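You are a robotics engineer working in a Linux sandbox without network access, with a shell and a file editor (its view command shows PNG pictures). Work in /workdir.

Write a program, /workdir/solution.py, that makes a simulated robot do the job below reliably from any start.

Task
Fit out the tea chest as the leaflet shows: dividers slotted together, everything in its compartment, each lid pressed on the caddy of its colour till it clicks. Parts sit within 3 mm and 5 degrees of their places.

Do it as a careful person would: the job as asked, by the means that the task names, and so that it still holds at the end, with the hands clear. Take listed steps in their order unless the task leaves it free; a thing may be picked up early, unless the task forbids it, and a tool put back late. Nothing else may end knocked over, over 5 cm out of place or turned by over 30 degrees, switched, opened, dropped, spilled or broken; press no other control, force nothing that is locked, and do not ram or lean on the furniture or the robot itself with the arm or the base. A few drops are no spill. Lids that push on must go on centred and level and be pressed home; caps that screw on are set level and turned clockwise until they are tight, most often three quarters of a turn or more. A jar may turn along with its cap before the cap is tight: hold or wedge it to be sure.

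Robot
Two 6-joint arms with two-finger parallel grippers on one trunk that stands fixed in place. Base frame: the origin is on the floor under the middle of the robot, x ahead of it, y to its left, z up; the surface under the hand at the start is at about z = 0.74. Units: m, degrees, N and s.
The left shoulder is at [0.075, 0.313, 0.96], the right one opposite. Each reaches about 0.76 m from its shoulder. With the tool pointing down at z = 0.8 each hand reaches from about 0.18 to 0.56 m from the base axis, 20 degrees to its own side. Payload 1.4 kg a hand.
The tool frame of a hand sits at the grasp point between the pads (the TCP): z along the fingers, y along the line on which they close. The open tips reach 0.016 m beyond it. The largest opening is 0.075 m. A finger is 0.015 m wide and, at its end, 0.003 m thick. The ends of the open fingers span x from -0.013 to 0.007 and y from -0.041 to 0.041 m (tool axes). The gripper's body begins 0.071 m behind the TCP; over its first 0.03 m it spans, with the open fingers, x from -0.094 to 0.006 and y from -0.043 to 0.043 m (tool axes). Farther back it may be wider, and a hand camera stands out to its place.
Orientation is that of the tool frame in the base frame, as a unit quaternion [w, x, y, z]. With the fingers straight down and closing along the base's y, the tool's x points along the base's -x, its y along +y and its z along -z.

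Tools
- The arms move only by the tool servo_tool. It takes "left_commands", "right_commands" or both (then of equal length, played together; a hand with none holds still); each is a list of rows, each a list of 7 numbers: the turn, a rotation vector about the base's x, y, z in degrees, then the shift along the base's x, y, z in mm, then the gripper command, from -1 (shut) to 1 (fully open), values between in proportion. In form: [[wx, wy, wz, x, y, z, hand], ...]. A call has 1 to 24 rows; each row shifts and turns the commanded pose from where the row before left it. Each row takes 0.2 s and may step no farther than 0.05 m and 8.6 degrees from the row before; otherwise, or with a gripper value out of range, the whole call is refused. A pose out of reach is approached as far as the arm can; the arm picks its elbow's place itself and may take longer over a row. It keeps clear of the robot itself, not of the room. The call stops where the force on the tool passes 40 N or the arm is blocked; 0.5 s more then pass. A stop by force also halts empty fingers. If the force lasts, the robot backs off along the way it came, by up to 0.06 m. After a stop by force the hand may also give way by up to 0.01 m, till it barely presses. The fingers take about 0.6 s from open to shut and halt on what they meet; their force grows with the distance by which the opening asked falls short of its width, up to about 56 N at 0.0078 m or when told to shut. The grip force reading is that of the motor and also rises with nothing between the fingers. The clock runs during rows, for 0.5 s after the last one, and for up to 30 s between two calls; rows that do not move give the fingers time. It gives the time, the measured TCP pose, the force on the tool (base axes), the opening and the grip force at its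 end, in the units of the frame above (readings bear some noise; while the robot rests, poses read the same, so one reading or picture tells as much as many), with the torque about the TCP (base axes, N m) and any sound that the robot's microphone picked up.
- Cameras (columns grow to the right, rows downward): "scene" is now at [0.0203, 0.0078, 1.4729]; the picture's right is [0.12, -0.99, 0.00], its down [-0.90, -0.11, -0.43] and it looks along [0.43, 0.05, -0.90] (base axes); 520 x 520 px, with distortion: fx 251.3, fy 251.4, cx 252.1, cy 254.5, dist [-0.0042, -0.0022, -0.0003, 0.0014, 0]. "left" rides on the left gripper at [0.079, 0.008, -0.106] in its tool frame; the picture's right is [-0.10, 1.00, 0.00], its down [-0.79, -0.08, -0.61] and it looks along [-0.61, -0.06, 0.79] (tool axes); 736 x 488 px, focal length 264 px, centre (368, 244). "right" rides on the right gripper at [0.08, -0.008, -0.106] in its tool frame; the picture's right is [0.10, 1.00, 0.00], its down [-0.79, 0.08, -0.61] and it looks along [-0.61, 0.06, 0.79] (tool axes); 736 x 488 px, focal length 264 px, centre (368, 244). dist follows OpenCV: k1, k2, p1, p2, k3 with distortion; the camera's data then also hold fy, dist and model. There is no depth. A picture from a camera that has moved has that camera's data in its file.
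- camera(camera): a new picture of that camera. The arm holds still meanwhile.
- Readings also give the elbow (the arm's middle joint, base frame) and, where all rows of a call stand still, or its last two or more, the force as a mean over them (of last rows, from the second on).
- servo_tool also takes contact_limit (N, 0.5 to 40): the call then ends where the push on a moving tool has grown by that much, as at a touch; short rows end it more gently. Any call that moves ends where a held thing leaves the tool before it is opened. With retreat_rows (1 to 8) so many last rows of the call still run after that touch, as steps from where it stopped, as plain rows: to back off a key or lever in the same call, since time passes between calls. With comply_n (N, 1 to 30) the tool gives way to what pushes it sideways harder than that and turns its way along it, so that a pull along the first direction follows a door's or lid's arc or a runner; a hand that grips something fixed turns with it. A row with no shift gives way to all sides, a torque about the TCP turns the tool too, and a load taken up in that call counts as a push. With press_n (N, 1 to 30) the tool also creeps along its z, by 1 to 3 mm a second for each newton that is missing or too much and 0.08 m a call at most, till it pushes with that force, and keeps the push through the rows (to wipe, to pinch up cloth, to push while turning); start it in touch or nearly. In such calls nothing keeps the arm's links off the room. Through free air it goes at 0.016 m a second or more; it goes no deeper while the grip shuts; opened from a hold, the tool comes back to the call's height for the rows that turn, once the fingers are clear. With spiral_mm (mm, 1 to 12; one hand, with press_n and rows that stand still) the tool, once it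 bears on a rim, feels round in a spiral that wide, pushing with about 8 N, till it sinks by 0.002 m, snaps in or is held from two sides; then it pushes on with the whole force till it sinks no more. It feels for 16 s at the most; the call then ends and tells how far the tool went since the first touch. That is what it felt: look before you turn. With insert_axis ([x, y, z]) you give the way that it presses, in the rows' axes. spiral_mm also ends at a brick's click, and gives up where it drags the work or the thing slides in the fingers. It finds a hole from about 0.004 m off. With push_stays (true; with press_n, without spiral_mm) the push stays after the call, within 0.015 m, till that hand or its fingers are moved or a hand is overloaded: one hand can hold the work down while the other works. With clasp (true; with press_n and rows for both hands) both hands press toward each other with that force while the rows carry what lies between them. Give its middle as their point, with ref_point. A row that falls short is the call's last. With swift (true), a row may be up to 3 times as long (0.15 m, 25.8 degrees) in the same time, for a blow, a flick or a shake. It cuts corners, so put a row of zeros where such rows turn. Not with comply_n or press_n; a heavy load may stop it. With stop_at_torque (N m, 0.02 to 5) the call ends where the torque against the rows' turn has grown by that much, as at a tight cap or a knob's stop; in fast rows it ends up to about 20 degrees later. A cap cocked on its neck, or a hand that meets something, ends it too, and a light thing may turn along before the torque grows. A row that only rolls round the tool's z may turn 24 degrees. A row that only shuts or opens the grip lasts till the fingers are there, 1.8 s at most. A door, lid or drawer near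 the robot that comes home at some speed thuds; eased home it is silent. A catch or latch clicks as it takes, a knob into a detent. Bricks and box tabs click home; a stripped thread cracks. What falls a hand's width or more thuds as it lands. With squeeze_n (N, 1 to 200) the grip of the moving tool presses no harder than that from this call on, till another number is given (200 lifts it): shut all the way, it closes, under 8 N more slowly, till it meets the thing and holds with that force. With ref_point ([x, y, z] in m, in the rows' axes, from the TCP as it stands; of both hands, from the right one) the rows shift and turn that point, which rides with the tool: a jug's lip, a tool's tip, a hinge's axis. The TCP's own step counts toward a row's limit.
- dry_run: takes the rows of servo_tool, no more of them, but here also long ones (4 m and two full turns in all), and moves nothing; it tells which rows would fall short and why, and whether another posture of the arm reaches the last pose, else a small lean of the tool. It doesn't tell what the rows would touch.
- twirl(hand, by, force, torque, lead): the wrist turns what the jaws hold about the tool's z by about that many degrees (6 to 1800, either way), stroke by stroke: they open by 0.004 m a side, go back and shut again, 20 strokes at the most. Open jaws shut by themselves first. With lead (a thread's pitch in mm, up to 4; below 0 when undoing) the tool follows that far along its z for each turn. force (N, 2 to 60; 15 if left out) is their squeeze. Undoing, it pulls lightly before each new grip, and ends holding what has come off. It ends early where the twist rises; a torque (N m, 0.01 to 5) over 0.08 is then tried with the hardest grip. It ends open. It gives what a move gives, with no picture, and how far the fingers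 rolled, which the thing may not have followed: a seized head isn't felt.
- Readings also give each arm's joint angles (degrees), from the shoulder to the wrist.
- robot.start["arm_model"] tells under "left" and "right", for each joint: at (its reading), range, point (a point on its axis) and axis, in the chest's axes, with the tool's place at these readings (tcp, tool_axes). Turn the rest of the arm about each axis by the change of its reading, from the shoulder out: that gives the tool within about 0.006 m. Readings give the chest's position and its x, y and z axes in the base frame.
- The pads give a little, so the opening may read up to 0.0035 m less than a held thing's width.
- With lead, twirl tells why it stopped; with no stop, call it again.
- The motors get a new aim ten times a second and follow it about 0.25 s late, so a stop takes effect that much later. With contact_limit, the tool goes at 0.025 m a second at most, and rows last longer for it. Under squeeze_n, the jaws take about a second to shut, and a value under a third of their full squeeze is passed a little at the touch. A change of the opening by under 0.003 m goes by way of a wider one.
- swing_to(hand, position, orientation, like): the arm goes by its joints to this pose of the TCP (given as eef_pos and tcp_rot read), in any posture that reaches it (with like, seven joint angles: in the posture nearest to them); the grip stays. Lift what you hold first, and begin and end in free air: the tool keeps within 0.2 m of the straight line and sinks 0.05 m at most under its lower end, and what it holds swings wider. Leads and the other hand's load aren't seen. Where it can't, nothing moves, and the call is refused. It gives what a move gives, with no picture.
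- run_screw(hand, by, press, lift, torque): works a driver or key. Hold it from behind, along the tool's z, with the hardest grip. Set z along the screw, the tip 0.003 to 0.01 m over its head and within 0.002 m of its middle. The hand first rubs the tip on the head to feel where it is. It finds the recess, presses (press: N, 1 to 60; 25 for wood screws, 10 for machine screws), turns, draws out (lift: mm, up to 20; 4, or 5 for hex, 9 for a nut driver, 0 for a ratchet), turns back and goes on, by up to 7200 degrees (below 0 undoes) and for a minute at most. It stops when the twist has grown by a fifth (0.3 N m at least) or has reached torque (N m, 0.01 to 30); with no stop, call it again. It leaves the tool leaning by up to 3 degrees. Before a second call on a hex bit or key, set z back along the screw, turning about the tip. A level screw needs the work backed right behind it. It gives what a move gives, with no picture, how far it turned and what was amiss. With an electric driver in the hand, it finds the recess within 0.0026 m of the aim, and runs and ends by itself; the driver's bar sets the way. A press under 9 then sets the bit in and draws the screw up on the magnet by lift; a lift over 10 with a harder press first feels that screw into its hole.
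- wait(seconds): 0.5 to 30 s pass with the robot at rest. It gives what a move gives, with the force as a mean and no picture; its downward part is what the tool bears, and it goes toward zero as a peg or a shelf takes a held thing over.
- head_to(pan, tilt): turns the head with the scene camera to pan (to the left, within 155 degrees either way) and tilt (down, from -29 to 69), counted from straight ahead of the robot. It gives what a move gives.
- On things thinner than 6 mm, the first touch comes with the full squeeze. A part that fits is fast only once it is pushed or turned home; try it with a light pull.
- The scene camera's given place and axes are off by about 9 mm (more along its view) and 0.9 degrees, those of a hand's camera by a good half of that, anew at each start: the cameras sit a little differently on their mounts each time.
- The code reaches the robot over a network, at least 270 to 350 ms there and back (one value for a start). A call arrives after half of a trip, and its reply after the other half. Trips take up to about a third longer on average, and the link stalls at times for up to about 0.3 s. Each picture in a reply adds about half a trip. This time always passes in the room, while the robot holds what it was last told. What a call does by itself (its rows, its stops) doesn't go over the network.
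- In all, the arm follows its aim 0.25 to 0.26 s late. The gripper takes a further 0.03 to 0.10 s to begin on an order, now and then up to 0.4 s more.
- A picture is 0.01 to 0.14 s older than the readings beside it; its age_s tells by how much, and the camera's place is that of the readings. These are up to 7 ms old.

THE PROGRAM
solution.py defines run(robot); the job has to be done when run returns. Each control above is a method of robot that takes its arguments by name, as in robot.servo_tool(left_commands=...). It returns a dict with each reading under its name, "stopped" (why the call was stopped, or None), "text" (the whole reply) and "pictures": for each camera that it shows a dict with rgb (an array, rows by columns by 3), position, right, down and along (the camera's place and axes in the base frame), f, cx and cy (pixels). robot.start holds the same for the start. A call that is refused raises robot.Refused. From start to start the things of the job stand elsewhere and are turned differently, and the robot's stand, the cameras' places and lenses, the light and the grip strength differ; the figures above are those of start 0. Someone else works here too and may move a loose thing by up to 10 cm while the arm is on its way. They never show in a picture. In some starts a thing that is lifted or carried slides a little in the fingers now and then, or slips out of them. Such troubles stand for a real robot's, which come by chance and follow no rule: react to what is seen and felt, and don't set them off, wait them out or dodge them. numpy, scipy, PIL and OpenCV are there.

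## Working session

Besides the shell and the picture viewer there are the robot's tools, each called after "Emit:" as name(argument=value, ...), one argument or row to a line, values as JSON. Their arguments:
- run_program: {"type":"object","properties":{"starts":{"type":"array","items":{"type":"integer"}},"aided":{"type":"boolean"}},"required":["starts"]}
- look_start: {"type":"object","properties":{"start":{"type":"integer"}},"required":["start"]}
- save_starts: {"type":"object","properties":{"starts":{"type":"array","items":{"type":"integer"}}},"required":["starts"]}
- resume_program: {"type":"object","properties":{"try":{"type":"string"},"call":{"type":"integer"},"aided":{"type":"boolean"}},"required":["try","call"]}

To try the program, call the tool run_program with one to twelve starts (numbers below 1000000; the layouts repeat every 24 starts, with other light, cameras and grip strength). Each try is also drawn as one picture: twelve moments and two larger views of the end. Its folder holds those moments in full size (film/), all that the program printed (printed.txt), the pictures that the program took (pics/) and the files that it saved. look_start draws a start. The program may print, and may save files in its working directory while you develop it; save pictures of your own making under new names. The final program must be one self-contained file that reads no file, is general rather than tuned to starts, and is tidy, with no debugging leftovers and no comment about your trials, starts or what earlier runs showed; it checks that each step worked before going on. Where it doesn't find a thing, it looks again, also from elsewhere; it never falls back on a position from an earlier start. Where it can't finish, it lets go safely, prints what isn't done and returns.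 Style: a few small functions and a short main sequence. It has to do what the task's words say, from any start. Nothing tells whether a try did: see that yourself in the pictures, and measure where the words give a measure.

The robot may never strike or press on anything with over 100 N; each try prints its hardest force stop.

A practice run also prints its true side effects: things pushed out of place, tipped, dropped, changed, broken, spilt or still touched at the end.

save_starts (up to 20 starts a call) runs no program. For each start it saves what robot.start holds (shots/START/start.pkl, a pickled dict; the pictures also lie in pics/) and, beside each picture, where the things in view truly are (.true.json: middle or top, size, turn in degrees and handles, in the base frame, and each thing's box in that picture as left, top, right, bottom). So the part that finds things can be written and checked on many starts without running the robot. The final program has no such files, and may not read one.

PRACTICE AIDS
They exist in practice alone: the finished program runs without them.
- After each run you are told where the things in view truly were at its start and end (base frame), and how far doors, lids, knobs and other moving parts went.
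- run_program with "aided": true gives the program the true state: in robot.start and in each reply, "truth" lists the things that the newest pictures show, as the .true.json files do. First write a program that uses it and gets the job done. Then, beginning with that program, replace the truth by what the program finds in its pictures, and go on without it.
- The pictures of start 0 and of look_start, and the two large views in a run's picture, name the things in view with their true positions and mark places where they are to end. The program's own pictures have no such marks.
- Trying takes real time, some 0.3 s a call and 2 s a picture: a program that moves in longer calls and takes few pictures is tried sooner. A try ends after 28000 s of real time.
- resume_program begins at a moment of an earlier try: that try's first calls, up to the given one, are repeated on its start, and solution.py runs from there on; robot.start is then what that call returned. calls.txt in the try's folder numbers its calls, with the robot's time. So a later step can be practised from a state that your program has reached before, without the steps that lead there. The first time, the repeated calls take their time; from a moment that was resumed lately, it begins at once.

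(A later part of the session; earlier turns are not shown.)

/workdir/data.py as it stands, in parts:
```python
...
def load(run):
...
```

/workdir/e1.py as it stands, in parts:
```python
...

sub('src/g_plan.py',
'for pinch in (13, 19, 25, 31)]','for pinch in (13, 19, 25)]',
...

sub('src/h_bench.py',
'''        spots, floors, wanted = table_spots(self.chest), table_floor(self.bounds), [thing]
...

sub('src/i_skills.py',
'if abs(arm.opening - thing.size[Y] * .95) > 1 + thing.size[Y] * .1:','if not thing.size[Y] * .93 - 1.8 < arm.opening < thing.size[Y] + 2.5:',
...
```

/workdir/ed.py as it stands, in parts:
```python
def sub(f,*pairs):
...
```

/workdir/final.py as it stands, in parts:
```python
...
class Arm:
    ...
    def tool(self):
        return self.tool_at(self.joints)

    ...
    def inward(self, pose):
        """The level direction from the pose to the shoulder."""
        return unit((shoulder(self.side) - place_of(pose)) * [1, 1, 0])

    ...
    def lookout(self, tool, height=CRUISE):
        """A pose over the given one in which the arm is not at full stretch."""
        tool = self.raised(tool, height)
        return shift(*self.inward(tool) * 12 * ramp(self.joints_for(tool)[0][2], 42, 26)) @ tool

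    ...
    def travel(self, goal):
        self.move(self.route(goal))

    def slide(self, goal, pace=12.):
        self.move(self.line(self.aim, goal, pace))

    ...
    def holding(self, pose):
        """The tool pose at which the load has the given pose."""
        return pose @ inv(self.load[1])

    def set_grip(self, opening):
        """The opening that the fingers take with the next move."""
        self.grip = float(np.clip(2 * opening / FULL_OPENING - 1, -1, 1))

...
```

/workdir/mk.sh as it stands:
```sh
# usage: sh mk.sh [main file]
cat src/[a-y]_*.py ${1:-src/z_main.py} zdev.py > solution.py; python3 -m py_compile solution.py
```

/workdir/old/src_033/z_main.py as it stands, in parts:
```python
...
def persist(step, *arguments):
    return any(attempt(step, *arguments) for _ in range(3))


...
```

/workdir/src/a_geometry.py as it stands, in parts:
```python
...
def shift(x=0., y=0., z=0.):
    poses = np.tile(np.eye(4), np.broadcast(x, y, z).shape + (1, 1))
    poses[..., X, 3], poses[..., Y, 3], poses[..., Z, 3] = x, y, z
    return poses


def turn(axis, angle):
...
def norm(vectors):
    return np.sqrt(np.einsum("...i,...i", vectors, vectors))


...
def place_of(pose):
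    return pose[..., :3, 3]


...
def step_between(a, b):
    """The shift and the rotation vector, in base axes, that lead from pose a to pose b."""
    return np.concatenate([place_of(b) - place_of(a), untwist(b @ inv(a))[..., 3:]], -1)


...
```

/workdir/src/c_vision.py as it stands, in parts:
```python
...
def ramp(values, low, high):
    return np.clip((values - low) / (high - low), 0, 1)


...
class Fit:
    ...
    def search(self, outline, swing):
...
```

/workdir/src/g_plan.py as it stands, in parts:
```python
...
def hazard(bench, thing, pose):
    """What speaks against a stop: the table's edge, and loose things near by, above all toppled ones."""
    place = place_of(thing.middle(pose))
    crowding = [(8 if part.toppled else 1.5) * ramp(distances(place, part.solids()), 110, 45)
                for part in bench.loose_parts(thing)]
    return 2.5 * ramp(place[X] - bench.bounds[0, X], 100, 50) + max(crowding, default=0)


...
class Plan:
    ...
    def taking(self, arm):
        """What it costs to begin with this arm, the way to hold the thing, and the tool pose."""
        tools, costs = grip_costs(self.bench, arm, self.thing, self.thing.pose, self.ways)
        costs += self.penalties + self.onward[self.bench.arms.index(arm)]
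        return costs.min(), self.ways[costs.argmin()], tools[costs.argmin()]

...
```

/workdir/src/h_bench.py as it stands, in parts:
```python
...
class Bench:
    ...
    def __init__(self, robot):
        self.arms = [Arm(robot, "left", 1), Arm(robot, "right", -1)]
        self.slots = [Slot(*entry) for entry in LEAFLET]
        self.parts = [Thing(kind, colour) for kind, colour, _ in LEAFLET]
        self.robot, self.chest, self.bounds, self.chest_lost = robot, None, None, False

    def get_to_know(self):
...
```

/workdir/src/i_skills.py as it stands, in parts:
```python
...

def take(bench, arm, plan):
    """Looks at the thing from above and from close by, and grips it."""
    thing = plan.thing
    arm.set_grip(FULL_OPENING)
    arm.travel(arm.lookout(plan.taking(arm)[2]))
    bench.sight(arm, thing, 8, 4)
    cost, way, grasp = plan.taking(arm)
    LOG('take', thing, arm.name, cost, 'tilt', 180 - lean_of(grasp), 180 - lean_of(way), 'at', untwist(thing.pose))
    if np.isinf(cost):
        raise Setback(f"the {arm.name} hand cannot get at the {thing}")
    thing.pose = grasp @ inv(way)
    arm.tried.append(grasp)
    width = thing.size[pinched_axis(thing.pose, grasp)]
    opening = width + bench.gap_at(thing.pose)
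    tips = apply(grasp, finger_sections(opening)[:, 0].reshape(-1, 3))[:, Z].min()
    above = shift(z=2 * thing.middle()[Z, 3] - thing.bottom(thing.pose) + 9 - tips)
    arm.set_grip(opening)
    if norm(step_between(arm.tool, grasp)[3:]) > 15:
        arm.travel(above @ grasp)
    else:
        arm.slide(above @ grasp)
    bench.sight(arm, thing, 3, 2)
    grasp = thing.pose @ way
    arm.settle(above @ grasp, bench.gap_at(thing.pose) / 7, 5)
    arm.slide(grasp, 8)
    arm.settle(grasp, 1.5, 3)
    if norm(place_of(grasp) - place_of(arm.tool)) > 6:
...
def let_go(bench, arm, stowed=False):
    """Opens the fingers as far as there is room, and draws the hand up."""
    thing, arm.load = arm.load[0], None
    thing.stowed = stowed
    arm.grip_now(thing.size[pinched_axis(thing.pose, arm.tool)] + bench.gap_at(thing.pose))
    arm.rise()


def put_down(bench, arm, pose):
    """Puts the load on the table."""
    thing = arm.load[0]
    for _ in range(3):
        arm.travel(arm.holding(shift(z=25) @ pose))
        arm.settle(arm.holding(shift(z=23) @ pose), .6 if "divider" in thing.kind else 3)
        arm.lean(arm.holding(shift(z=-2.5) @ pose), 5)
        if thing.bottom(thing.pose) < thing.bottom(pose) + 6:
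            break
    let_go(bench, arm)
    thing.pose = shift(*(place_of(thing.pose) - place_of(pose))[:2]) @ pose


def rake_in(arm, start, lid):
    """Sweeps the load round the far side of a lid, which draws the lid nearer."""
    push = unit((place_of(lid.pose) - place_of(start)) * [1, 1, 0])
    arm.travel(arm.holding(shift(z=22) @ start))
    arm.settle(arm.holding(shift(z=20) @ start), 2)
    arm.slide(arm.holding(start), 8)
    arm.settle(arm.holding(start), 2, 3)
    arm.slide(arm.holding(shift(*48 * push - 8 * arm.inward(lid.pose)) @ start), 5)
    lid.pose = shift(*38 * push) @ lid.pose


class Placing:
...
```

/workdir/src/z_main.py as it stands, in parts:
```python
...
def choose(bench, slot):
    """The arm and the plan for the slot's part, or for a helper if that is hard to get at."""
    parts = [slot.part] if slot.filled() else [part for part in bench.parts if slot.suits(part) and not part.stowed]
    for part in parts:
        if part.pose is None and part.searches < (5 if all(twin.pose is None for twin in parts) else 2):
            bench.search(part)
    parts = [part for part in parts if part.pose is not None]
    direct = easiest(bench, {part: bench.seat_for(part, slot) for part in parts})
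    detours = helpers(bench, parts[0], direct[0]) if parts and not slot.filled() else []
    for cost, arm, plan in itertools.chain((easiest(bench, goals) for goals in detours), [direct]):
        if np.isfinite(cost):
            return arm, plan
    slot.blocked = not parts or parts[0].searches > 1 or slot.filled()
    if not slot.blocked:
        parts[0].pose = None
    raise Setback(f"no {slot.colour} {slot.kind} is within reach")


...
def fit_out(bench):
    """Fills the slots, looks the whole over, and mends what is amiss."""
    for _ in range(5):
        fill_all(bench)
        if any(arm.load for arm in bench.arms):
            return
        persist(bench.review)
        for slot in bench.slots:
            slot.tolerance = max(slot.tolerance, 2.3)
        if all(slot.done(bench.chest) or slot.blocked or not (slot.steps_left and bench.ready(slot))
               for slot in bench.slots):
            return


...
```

View /workdir/v/a.png

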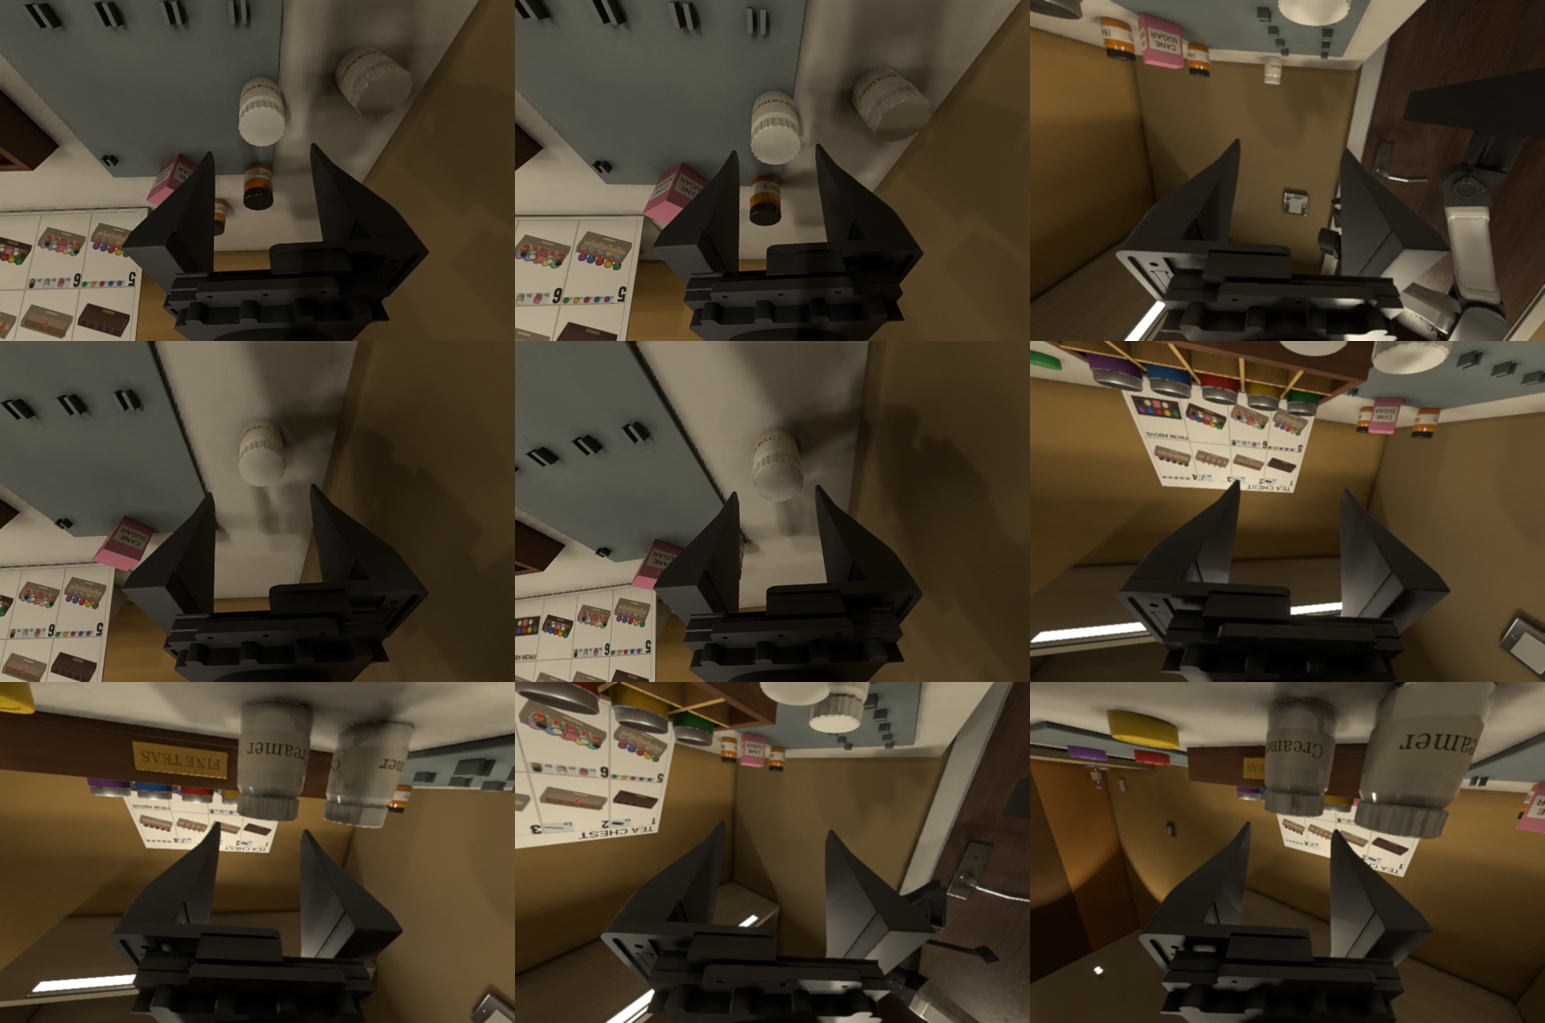

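```bash
cd /workdir; cat runs/0[123]*/out.txt | grep -A1 "heard: snap" | grep -v -e "heard: snap" -e "^--" | awk '{print $4, $5}' | sort | uniq -c; grep -h "missing" runs/0{19,2[1-4],33}*/out.txt | sed 's/.*missing//' | sort | uniq -c; cat > st3.py <<'E'
import glob,re,collections
B=collections.defaultdict(list)
for f in sorted(glob.glob('runs/0[23]*/out.txt')):
    L=open(f).read().split('\n')
    for a,b in zip(L,L[1:]):
        m=re.search(r' take \w+ (\w+).* tilt (\S+)',b); n=re.search(r'sight.*q (\S+).*shown (\S+)',a)
        if m and n: B[m[1]=='lid',int(float(m[2])+2.5)//5*5].append((float(n[2]),float(n[1])))
for k in sorted(B):
    if k[1]>=35: print(k,len(B[k]),sorted(B[k])[:5])
E
python3 st3.py; grep -h -B1 "is not where it was" runs/0{19,2[1-4],33}*/out.txt | grep sight | sed -E 's/.*sight (\w+ \w+).*\] q/\1 q/' | awk '$4>.25 || $NF<.9'
```

```text
      2 chest right
    236 press 12
     12 press 17
      2 press 2
      1 press 22
     82 press 6
      1  ['yellow caddy']
      1  ['yellow lid']
     52  []
(False, 35) 47 [(0.73, 0.95), (0.84, 0.91), (0.88, 0.59), (0.94, 0.91), (1.0, 0.54)]
(False, 40) 71 [(0.73, 0.96), (0.78, 0.86), (0.81, 0.89), (0.91, 0.71), (0.91, 0.74)]
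(False, 45) 53 [(0.56, 0.97), (0.8, 0.91), (0.88, 0.69), (0.88, 0.72), (0.89, 0.71)]
(False, 50) 15 [(0.78, 0.82), (0.82, 0.88), (0.87, 0.68), (0.87, 0.72), (0.88, 0.75)]
(False, 55) 26 [(0.72, 0.65), (0.73, 0.73), (0.76, 0.69), (0.76, 0.91), (0.78, 0.95)]
(False, 60) 15 [(0.51, 0.75), (0.61, 0.98), (0.63, 0.95), (0.64, 0.84), (0.65, 0.93)]
(False, 65) 11 [(0.48, 0.96), (0.52, 0.87), (0.55, 0.94), (0.55, 0.97), (0.57, 0.89)]
(False, 70) 37 [(0.18, 0.97), (0.22, 0.97), (0.24, 0.96), (0.31, 0.86), (0.31, 0.96)]
(True, 35) 12 [(1.0, 0.88), (1.0, 0.91), (1.0, 0.92), (1.0, 0.93), (1.0, 0.95)]
(True, 40) 10 [(1.0, 0.92), (1.0, 0.93), (1.0, 0.93), (1.0, 0.96), (1.0, 0.96)]
(True, 45) 5 [(0.97, 0.86), (1.0, 0.73), (1.0, 0.96), (1.0, 0.96), (1.0, 0.96)]
(True, 50) 8 [(0.77, 0.84), (1.0, 0.71), (1.0, 0.84), (1.0, 0.91), (1.0, 0.92)]
(True, 55) 9 [(0.77, 0.83), (0.79, 0.86), (0.81, 0.84), (0.83, 0.84), (0.85, 0.77)]
white jar q 0.32 0.88 shown 0.91 [1.   0.49 2.04 1.25 3.96 0.84]
white jar q 0.27 0.92 shown 0.90 [0.61 0.47 0.98 1.39 3.85 0.93]
blue caddy q 0.31 0.05 shown 0.18 [4.35 1.97 1.76 0.4  0.41 3.33]
blue caddy q 0.26 0.17 shown 0.94 [0.64 0.36 0.34 0.29 0.38 3.9 ]
```

```bash
cd /workdir; grep -B3 -A1 "heard: snap" runs/0[123]*/out.txt | grep -B4 -E "  (press 2|chest right) " | sed -E "s/  +/ /g" | cut -c1-170 | grep -B3 -A1 "heard: snap"
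```

```text
runs/013_start1/out.txt-[235 p63 t454] pressed [ 0.08 -2.06 3.03 -0.26 -1.38 0.33]
runs/013_start1/out.txt-[236 p63 t456] press 12 miss [ 1.62 5.91 -2.03 1.47 -0.69 0.59] F [ 0.4 -0.4 16.1] False
runs/013_start1/out.txt-[236 p63 t456] pressed [ 1.8 0.49 -0.9 0.07 -1.62 0.58]
runs/013_start1/out.txt:[237 p63 t459] TEXT heard: snap stopped in row 8 (right hand): the arm was blocked; the commanded pose is now the measured one
runs/013_start1/out.txt-[238 p64 t459] chest right [-0.48 -0.46 -0.64 -0.05 0.26 0.06] q 0.90 shown 0.22 [1.16 1.7 1.42 0.51 0.27 0.33]
--
runs/013_start30/out.txt-[633 p177 t1087] pressed [ 2.44 2.28 2.2 1.29 -1.35 0.13]
runs/013_start30/out.txt-[634 p177 t1090] press 17 miss [-2.62 4.15 -2.5 2.63 0.85 -0.2 ] F [-0.2 -1.5 24.7] False
runs/013_start30/out.txt-[634 p177 t1090] pressed [ 2.02 4.5 -1.42 2.3 -1.53 -0.2 ]
runs/013_start30/out.txt:[635 p177 t1091] TEXT heard: snap stopped in row 3 (right hand): the force on the tool passed its limit at 40 N (the readings are from after the 
runs/013_start30/out.txt-[636 p178 t1091] chest right [-1.22 2.27 -1.41 0.24 0.24 0.26] q 0.92 shown 0.52 [0.33 0.32 0.32 0.1 0.16 0.1 ]
--
runs/021_start73/out.txt-[455 p141 t855] pressed [-0.87 0.92 -1.56 -0.04 0.04 -0.11]
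runs/021_start73/out.txt-[456 p141 t858] press 12 miss [-1.25 -1.02 -5.65 -0.09 -0.01 -0.03] F [-3.7, -2.0, 17.2] False
runs/021_start73/out.txt-[456 p141 t858] pressed [-1.21 0.89 -4.65 -0.07 0.05 -0.03]
runs/021_start73/out.txt:[457 p141 t860] TEXT heard: snap stopped in row 8 (right hand): the arm was blocked; the commanded pose is now the measured one
runs/021_start73/out.txt-[458 p141 t863] press 2 miss [-1.07 -0.63 -1.65 -0.18 0.16 -0.04] F [-2.9, -2.7, 4.1] True
--
runs/021_start87/out.txt-[1113 p430 t2921] TRUTH on green lid [ 31.14 114.15 67.78 0.16 -0.84 40.77] []
runs/021_start87/out.txt-[1114 p430 t2923] press 6 miss [ 0.84 1.98 5.27 0.92 -0.4 0.32] F [-4.0, -1.6, 11.1] False
runs/021_start87/out.txt-[1114 p430 t2923] pressed [ 3.22 1.67 6.32 0.43 -0.9 0.33]
runs/021_start87/out.txt:[1115 p430 t2926] TEXT heard: snap stopped in row 8 (right hand): the arm was blocked; the commanded pose is now the measured one
runs/021_start87/out.txt-[1116 p430 t2928] press 2 miss [-2.19 -2.24 -3.02 -0.58 0.53 -0.19] F [0.2, -0.4, 2.6] True
```

```bash
cd /workdir; python3 - <<'E'
from ed import sub
sub('src/i_skills.py','''def take(bench, arm, plan):
    """Looks at the thing from above and from close by, and grips it."""
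    thing = plan.thing
    arm.set_grip(FULL_OPENING)
    arm.travel(arm.lookout(plan.taking(arm)[2]))
''','''def looking_down(tool):
    """The pose, tilted forward so little that the hand's camera sees what is under the fingers."""
    return tool @ turn(Y, max(0, np.degrees(np.arctan2(-tool[Z, X], -tool[Z, Z])) - 48))


def take(bench, arm, plan):
    """Looks at the thing from above and from close by, and grips it."""
    thing = plan.thing
    arm.set_grip(FULL_OPENING)
    arm.travel(arm.lookout(looking_down(plan.taking(arm)[2])))
''','''    if norm(step_between(arm.tool, grasp)[3:]) > 15:
''','''    if norm(step_between(arm.tool, grasp) * [.5, .5, 0, 1, 1, 1]) > 15:
''','''    """Puts the load on the table."""
    thing = arm.load[0]
''','''    """Puts the load on the table. If that fails, the place stays marked as doubtful."""
    thing = arm.load[0]
    bench.doubtful.append(place_of(pose))
''','''    let_go(bench, arm)
    thing.pose = shift(*(place_of''','''    bench.doubtful.pop()
    let_go(bench, arm)
    thing.pose = shift(*(place_of''','''    arm.slide(arm.holding(shift(*48 * push - 8 * arm.inward(lid.pose)) @ start), 5)
    lid.pose = shift(*38 * push) @ lid.pose
''','''    lid.pose = shift(*38 * push) @ lid.pose
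    arm.slide(arm.holding(shift(*48 * push - 8 * arm.inward(lid.pose)) @ start), 5)
''')
sub('src/h_bench.py','''        self.robot, self.chest, self.bounds, self.chest_lost = robot, None, None, False
''','''        self.robot, self.chest, self.bounds, self.chest_lost, self.doubtful = robot, None, None, False, []
''')
sub('src/g_plan.py','''    """What speaks against a stop: the table's edge, and loose things near by, above all toppled ones."""
''','''    """What speaks against a stop: the table's edge, loose things near by, and doubt that it is free."""
''','''    return 2.5 * ramp(place[X] - bench.bounds[0, X], 100, 50) + max(crowding, default=0)
''','''    lost = [part.last_seen for part in bench.parts if part.pose is None and part.last_seen is not None]
    doubt = sum(6 * ramp(norm((place - spot)[:2]), 65, 45) for spot in bench.doubtful + lost)
    return 2.5 * ramp(place[X] - bench.bounds[0, X], 100, 50) + max(crowding, default=0) + doubt
''')
sub('src/z_main.py','''    for part in parts:
        if part.pose is None and part.searches < (5 if all(twin.pose is None for twin in parts) else 2):
            bench.search(part)
''','''    patience = 5 if all(part.pose is None for part in parts) else 2
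    for part in bench.parts:
        if part.pose is None and part.searches < (patience if part in parts else 1):
            bench.search(part)
''','''        if any(arm.load for arm in bench.arms):
            return
        persist(bench.review)
''','''        if persist(withdraw, bench):
            persist(bench.review)
''')
E
sh mk.sh; cat mock2.py | head -70
```

```text
from mock import *
import dev
exec(open('src/z_main.py').read(),dev.__dict__)
L=pickle.load(open('layouts.pkl','rb')); start=readlog('010_start0')[0][2]
def layout(k):
    T={(t['name'],tuple(np.round(t['centre'],2))):t for t in L[k]}
    for f in glob.glob(f'shots/{k}/pics/*.true.json'):
        j=json.load(open(f)); j=j if isinstance(j,list) else [v for v in j.values() if isinstance(v,list) and v and isinstance(v[0],dict)][0]
        for t in j:
            if not any(n==t['name'] and norm(np.array(c)-t['centre'])<.02 for n,c in T): T[t['name'],tuple(np.round(t['centre'],2))]=t
    out=[]
    for t in T.values():
        th=thing_of(t)
        if not th: continue
        if th.kind=='lid': th.pose=shift(*th.pose[:2,3],t['foot_top_z'][0]*1000+(4 if t['tilt'] else 0))
        if t['tilt']>60: th.pose=th.middle()@turn(X,90)@shift(z=-th.size[2]/2)
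        out.append(th)
    for tea,w in pickle.load(open('lids.pkl','rb'))[k].items():
        if not any(str(t)==tea+' lid' for t in out): out.append(Thing('lid',tea,shift(*w,740)))
    return out
def go(k):
    R=Mock(start); dev.Fit=FakeFit; dev.FRICTION[:]=0; dev.SOFTNESS[:]=0; b=dev.Bench(R); b.parts=layout(k)
    ld=b.part('long divider','wood'); b.chest=Thing('chest','brown',shift(ld.pose[0,3]+25.5,ld.pose[1,3]-213,740)); c=place_of(b.chest.pose)
    b.bounds=c+np.array([[-232,-600,0],[485,600,1000]])
    for a in b.arms: a.white=np.ones(3)
    ev=[]; cur=[None]
    R.width=lambda n:cur[0].size[1]-1
    def take(bench,arm,plan):
        cur[0]=plan.thing; _take(bench,arm,plan); ev.append('%s%d(%d%s)'%(arm.name[0],180-lean_of(arm.tool),arm.joints_for(arm.tool)[1],'@%d'%inv(arm.load[1])[0,3] if 'long' in plan.thing.kind else ''))
    def let_go(bench,arm,stowed=False):
        ev.append('>%d(%d) '%(180-lean_of(arm.tool),arm.joints_for(arm.tool)[1])); _let(bench,arm,stowed)
    _take,_let,_press=dev.take,dev.let_go,dev.Arm.press; dev.take,dev.let_go=take,let_go
    dev.Arm.press=lambda s,f:setattr(s,'clicked',True)
    def search(th): raise KeyError
    b.search=search; t=time.process_time(); out=[]
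    for a in b.arms: a.park()
    b.ready=lambda s:s.kind!='lid' or any(p.stowed and (p.kind,p.colour)==('caddy',s.colour) for p in b.parts)
    for s in b.slots[:int(os.environ.get('N',20))]:
        ev.clear()
        try: ok=dev.fill(b,s)
        except (KeyError,IndexError): ok=None
        if ok is None and not any((p.kind,p.colour)==(s.kind,s.colour) and not p.stowed for p in b.parts): continue
        out.append(('' if ok else '**')+s.colour[:2]+s.kind[:2]+':'+''.join(ev).strip().replace(' ',','))
    print(k,c[:2].round(),' '.join(out),'calls',R.calls,'pics',R.pics,'rows',R.rows,'cpu %d'%(time.process_time()-t),flush=True)
    dev.take,dev.let_go,dev.Arm.press=_take,_let,_press
VERB[0]=int(os.environ.get('V',0))
for k in sys.argv[1:]: go(int(k))
```

```bash
cd /workdir; timeout 300 python3 mock2.py 23 2 2>&1 | grep -v "within reach" | tail -8 | cut -c1-900
```

```text
23 [514. -67.] wolo:l29(51@-60)>29(27) wosh:r39(13)>39(53) wosh:l34(23)>34(28) wosh:l24(35)>24(37) wosh:l14(47)>14(33) grca:r29(50)>29(22) yeca:r24(59)>24(26) reca:r24(26)>24(44) blca:r14(46)>14(28) puca:r29(22)>29(60) grcl:r53(6)>53(43),l24(53)>24(41) **yeli: recl:r19(55)>19(29) blcl:r14(27)>14(27) pucl:r14(56)>14(29) pica:l29(18)>29(28) amja:l29(37)>29(68),r14(54)>14(45) whja:l34(61)>34(34) whja:l19(53)>19(37) amja:l49(20)>49(50),l14(37)>14(35) calls 254 pics 182 rows 1879 cpu 11
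2 [ 514. -117.] wolo:r24(30@-59)>24(34) wosh:r24(24)>24(66) wosh:r39(13)>39(53) wosh:l29(28)>29(17) wosh:l24(36)>24(41) grca:r72(3)>71(27),l29(57)>29(42) yeca:r19(59)>19(28) reca:r39(29)>39(70) blca:r19(27)>19(40) puca:r49(31)>49(40),r19(50)>19(40) grcl:r29(25)>29(43) yecl:r24(62)>24(44) recl:r19(59)>19(38) blcl:r19(56)>19(40) pucl:r14(60)>14(30) pica:l9(29)>9(41),r9(37)>9(32) amja:l9(37)>9(32),r4(36)>4(29) whja:l39(68)>39(19) whja:l29(38)>29(47) amja:l44(29)>44(67) calls 280 pics 182 rows 2102 cpu 12
```

```bash
cd /workdir; V=1 N=12 timeout 300 python3 mock2.py 23 2>&1 | grep -i -e "yellow lid" -e "green lid" -e Setback | cut -c1-200 | tail; python3 -c "
import pickle;print(pickle.load(open('lids.pkl','rb'))[23])"
```

```text
PLAN [('green lid', 'left', 5.3), ('green lid', 'right', 7.2)]
  sight green lid [ 0.  0.  0.  0. -0. -0.] q 1.00 1.00 shown 1.00
take green lid left 5.34 tilt 25.00 25.00 at [378.5  63.  740.    0.    0.   50. ]
  sight green lid [ 0.  0.  0. -0. -0.  0.] q 1.00 1.00 shown 1.00
gripped green lid 47.00 [-0.  0. -0.  0.  0. -0.]
  load green lid [0. 0. 0. 0. 0. 0.] q 1.00 1.00 shown 1.00
  load green lid [0. 0. 0. 0. 0. 0.] q 1.00 1.00 shown 1.00
SETBACK no yellow lid is within reach
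Setback: no yellow lid is within reach.
FAILED yellow lid at y = 56 mm 1 False
{'green': array([ 759., -405.]), 'red': array([ 443.00149551, -281.49994559]), 'blue': array([ 299.41535537, -371.12682963]), 'purple': array([ 404.63197537, -417.4879638 ])}
```

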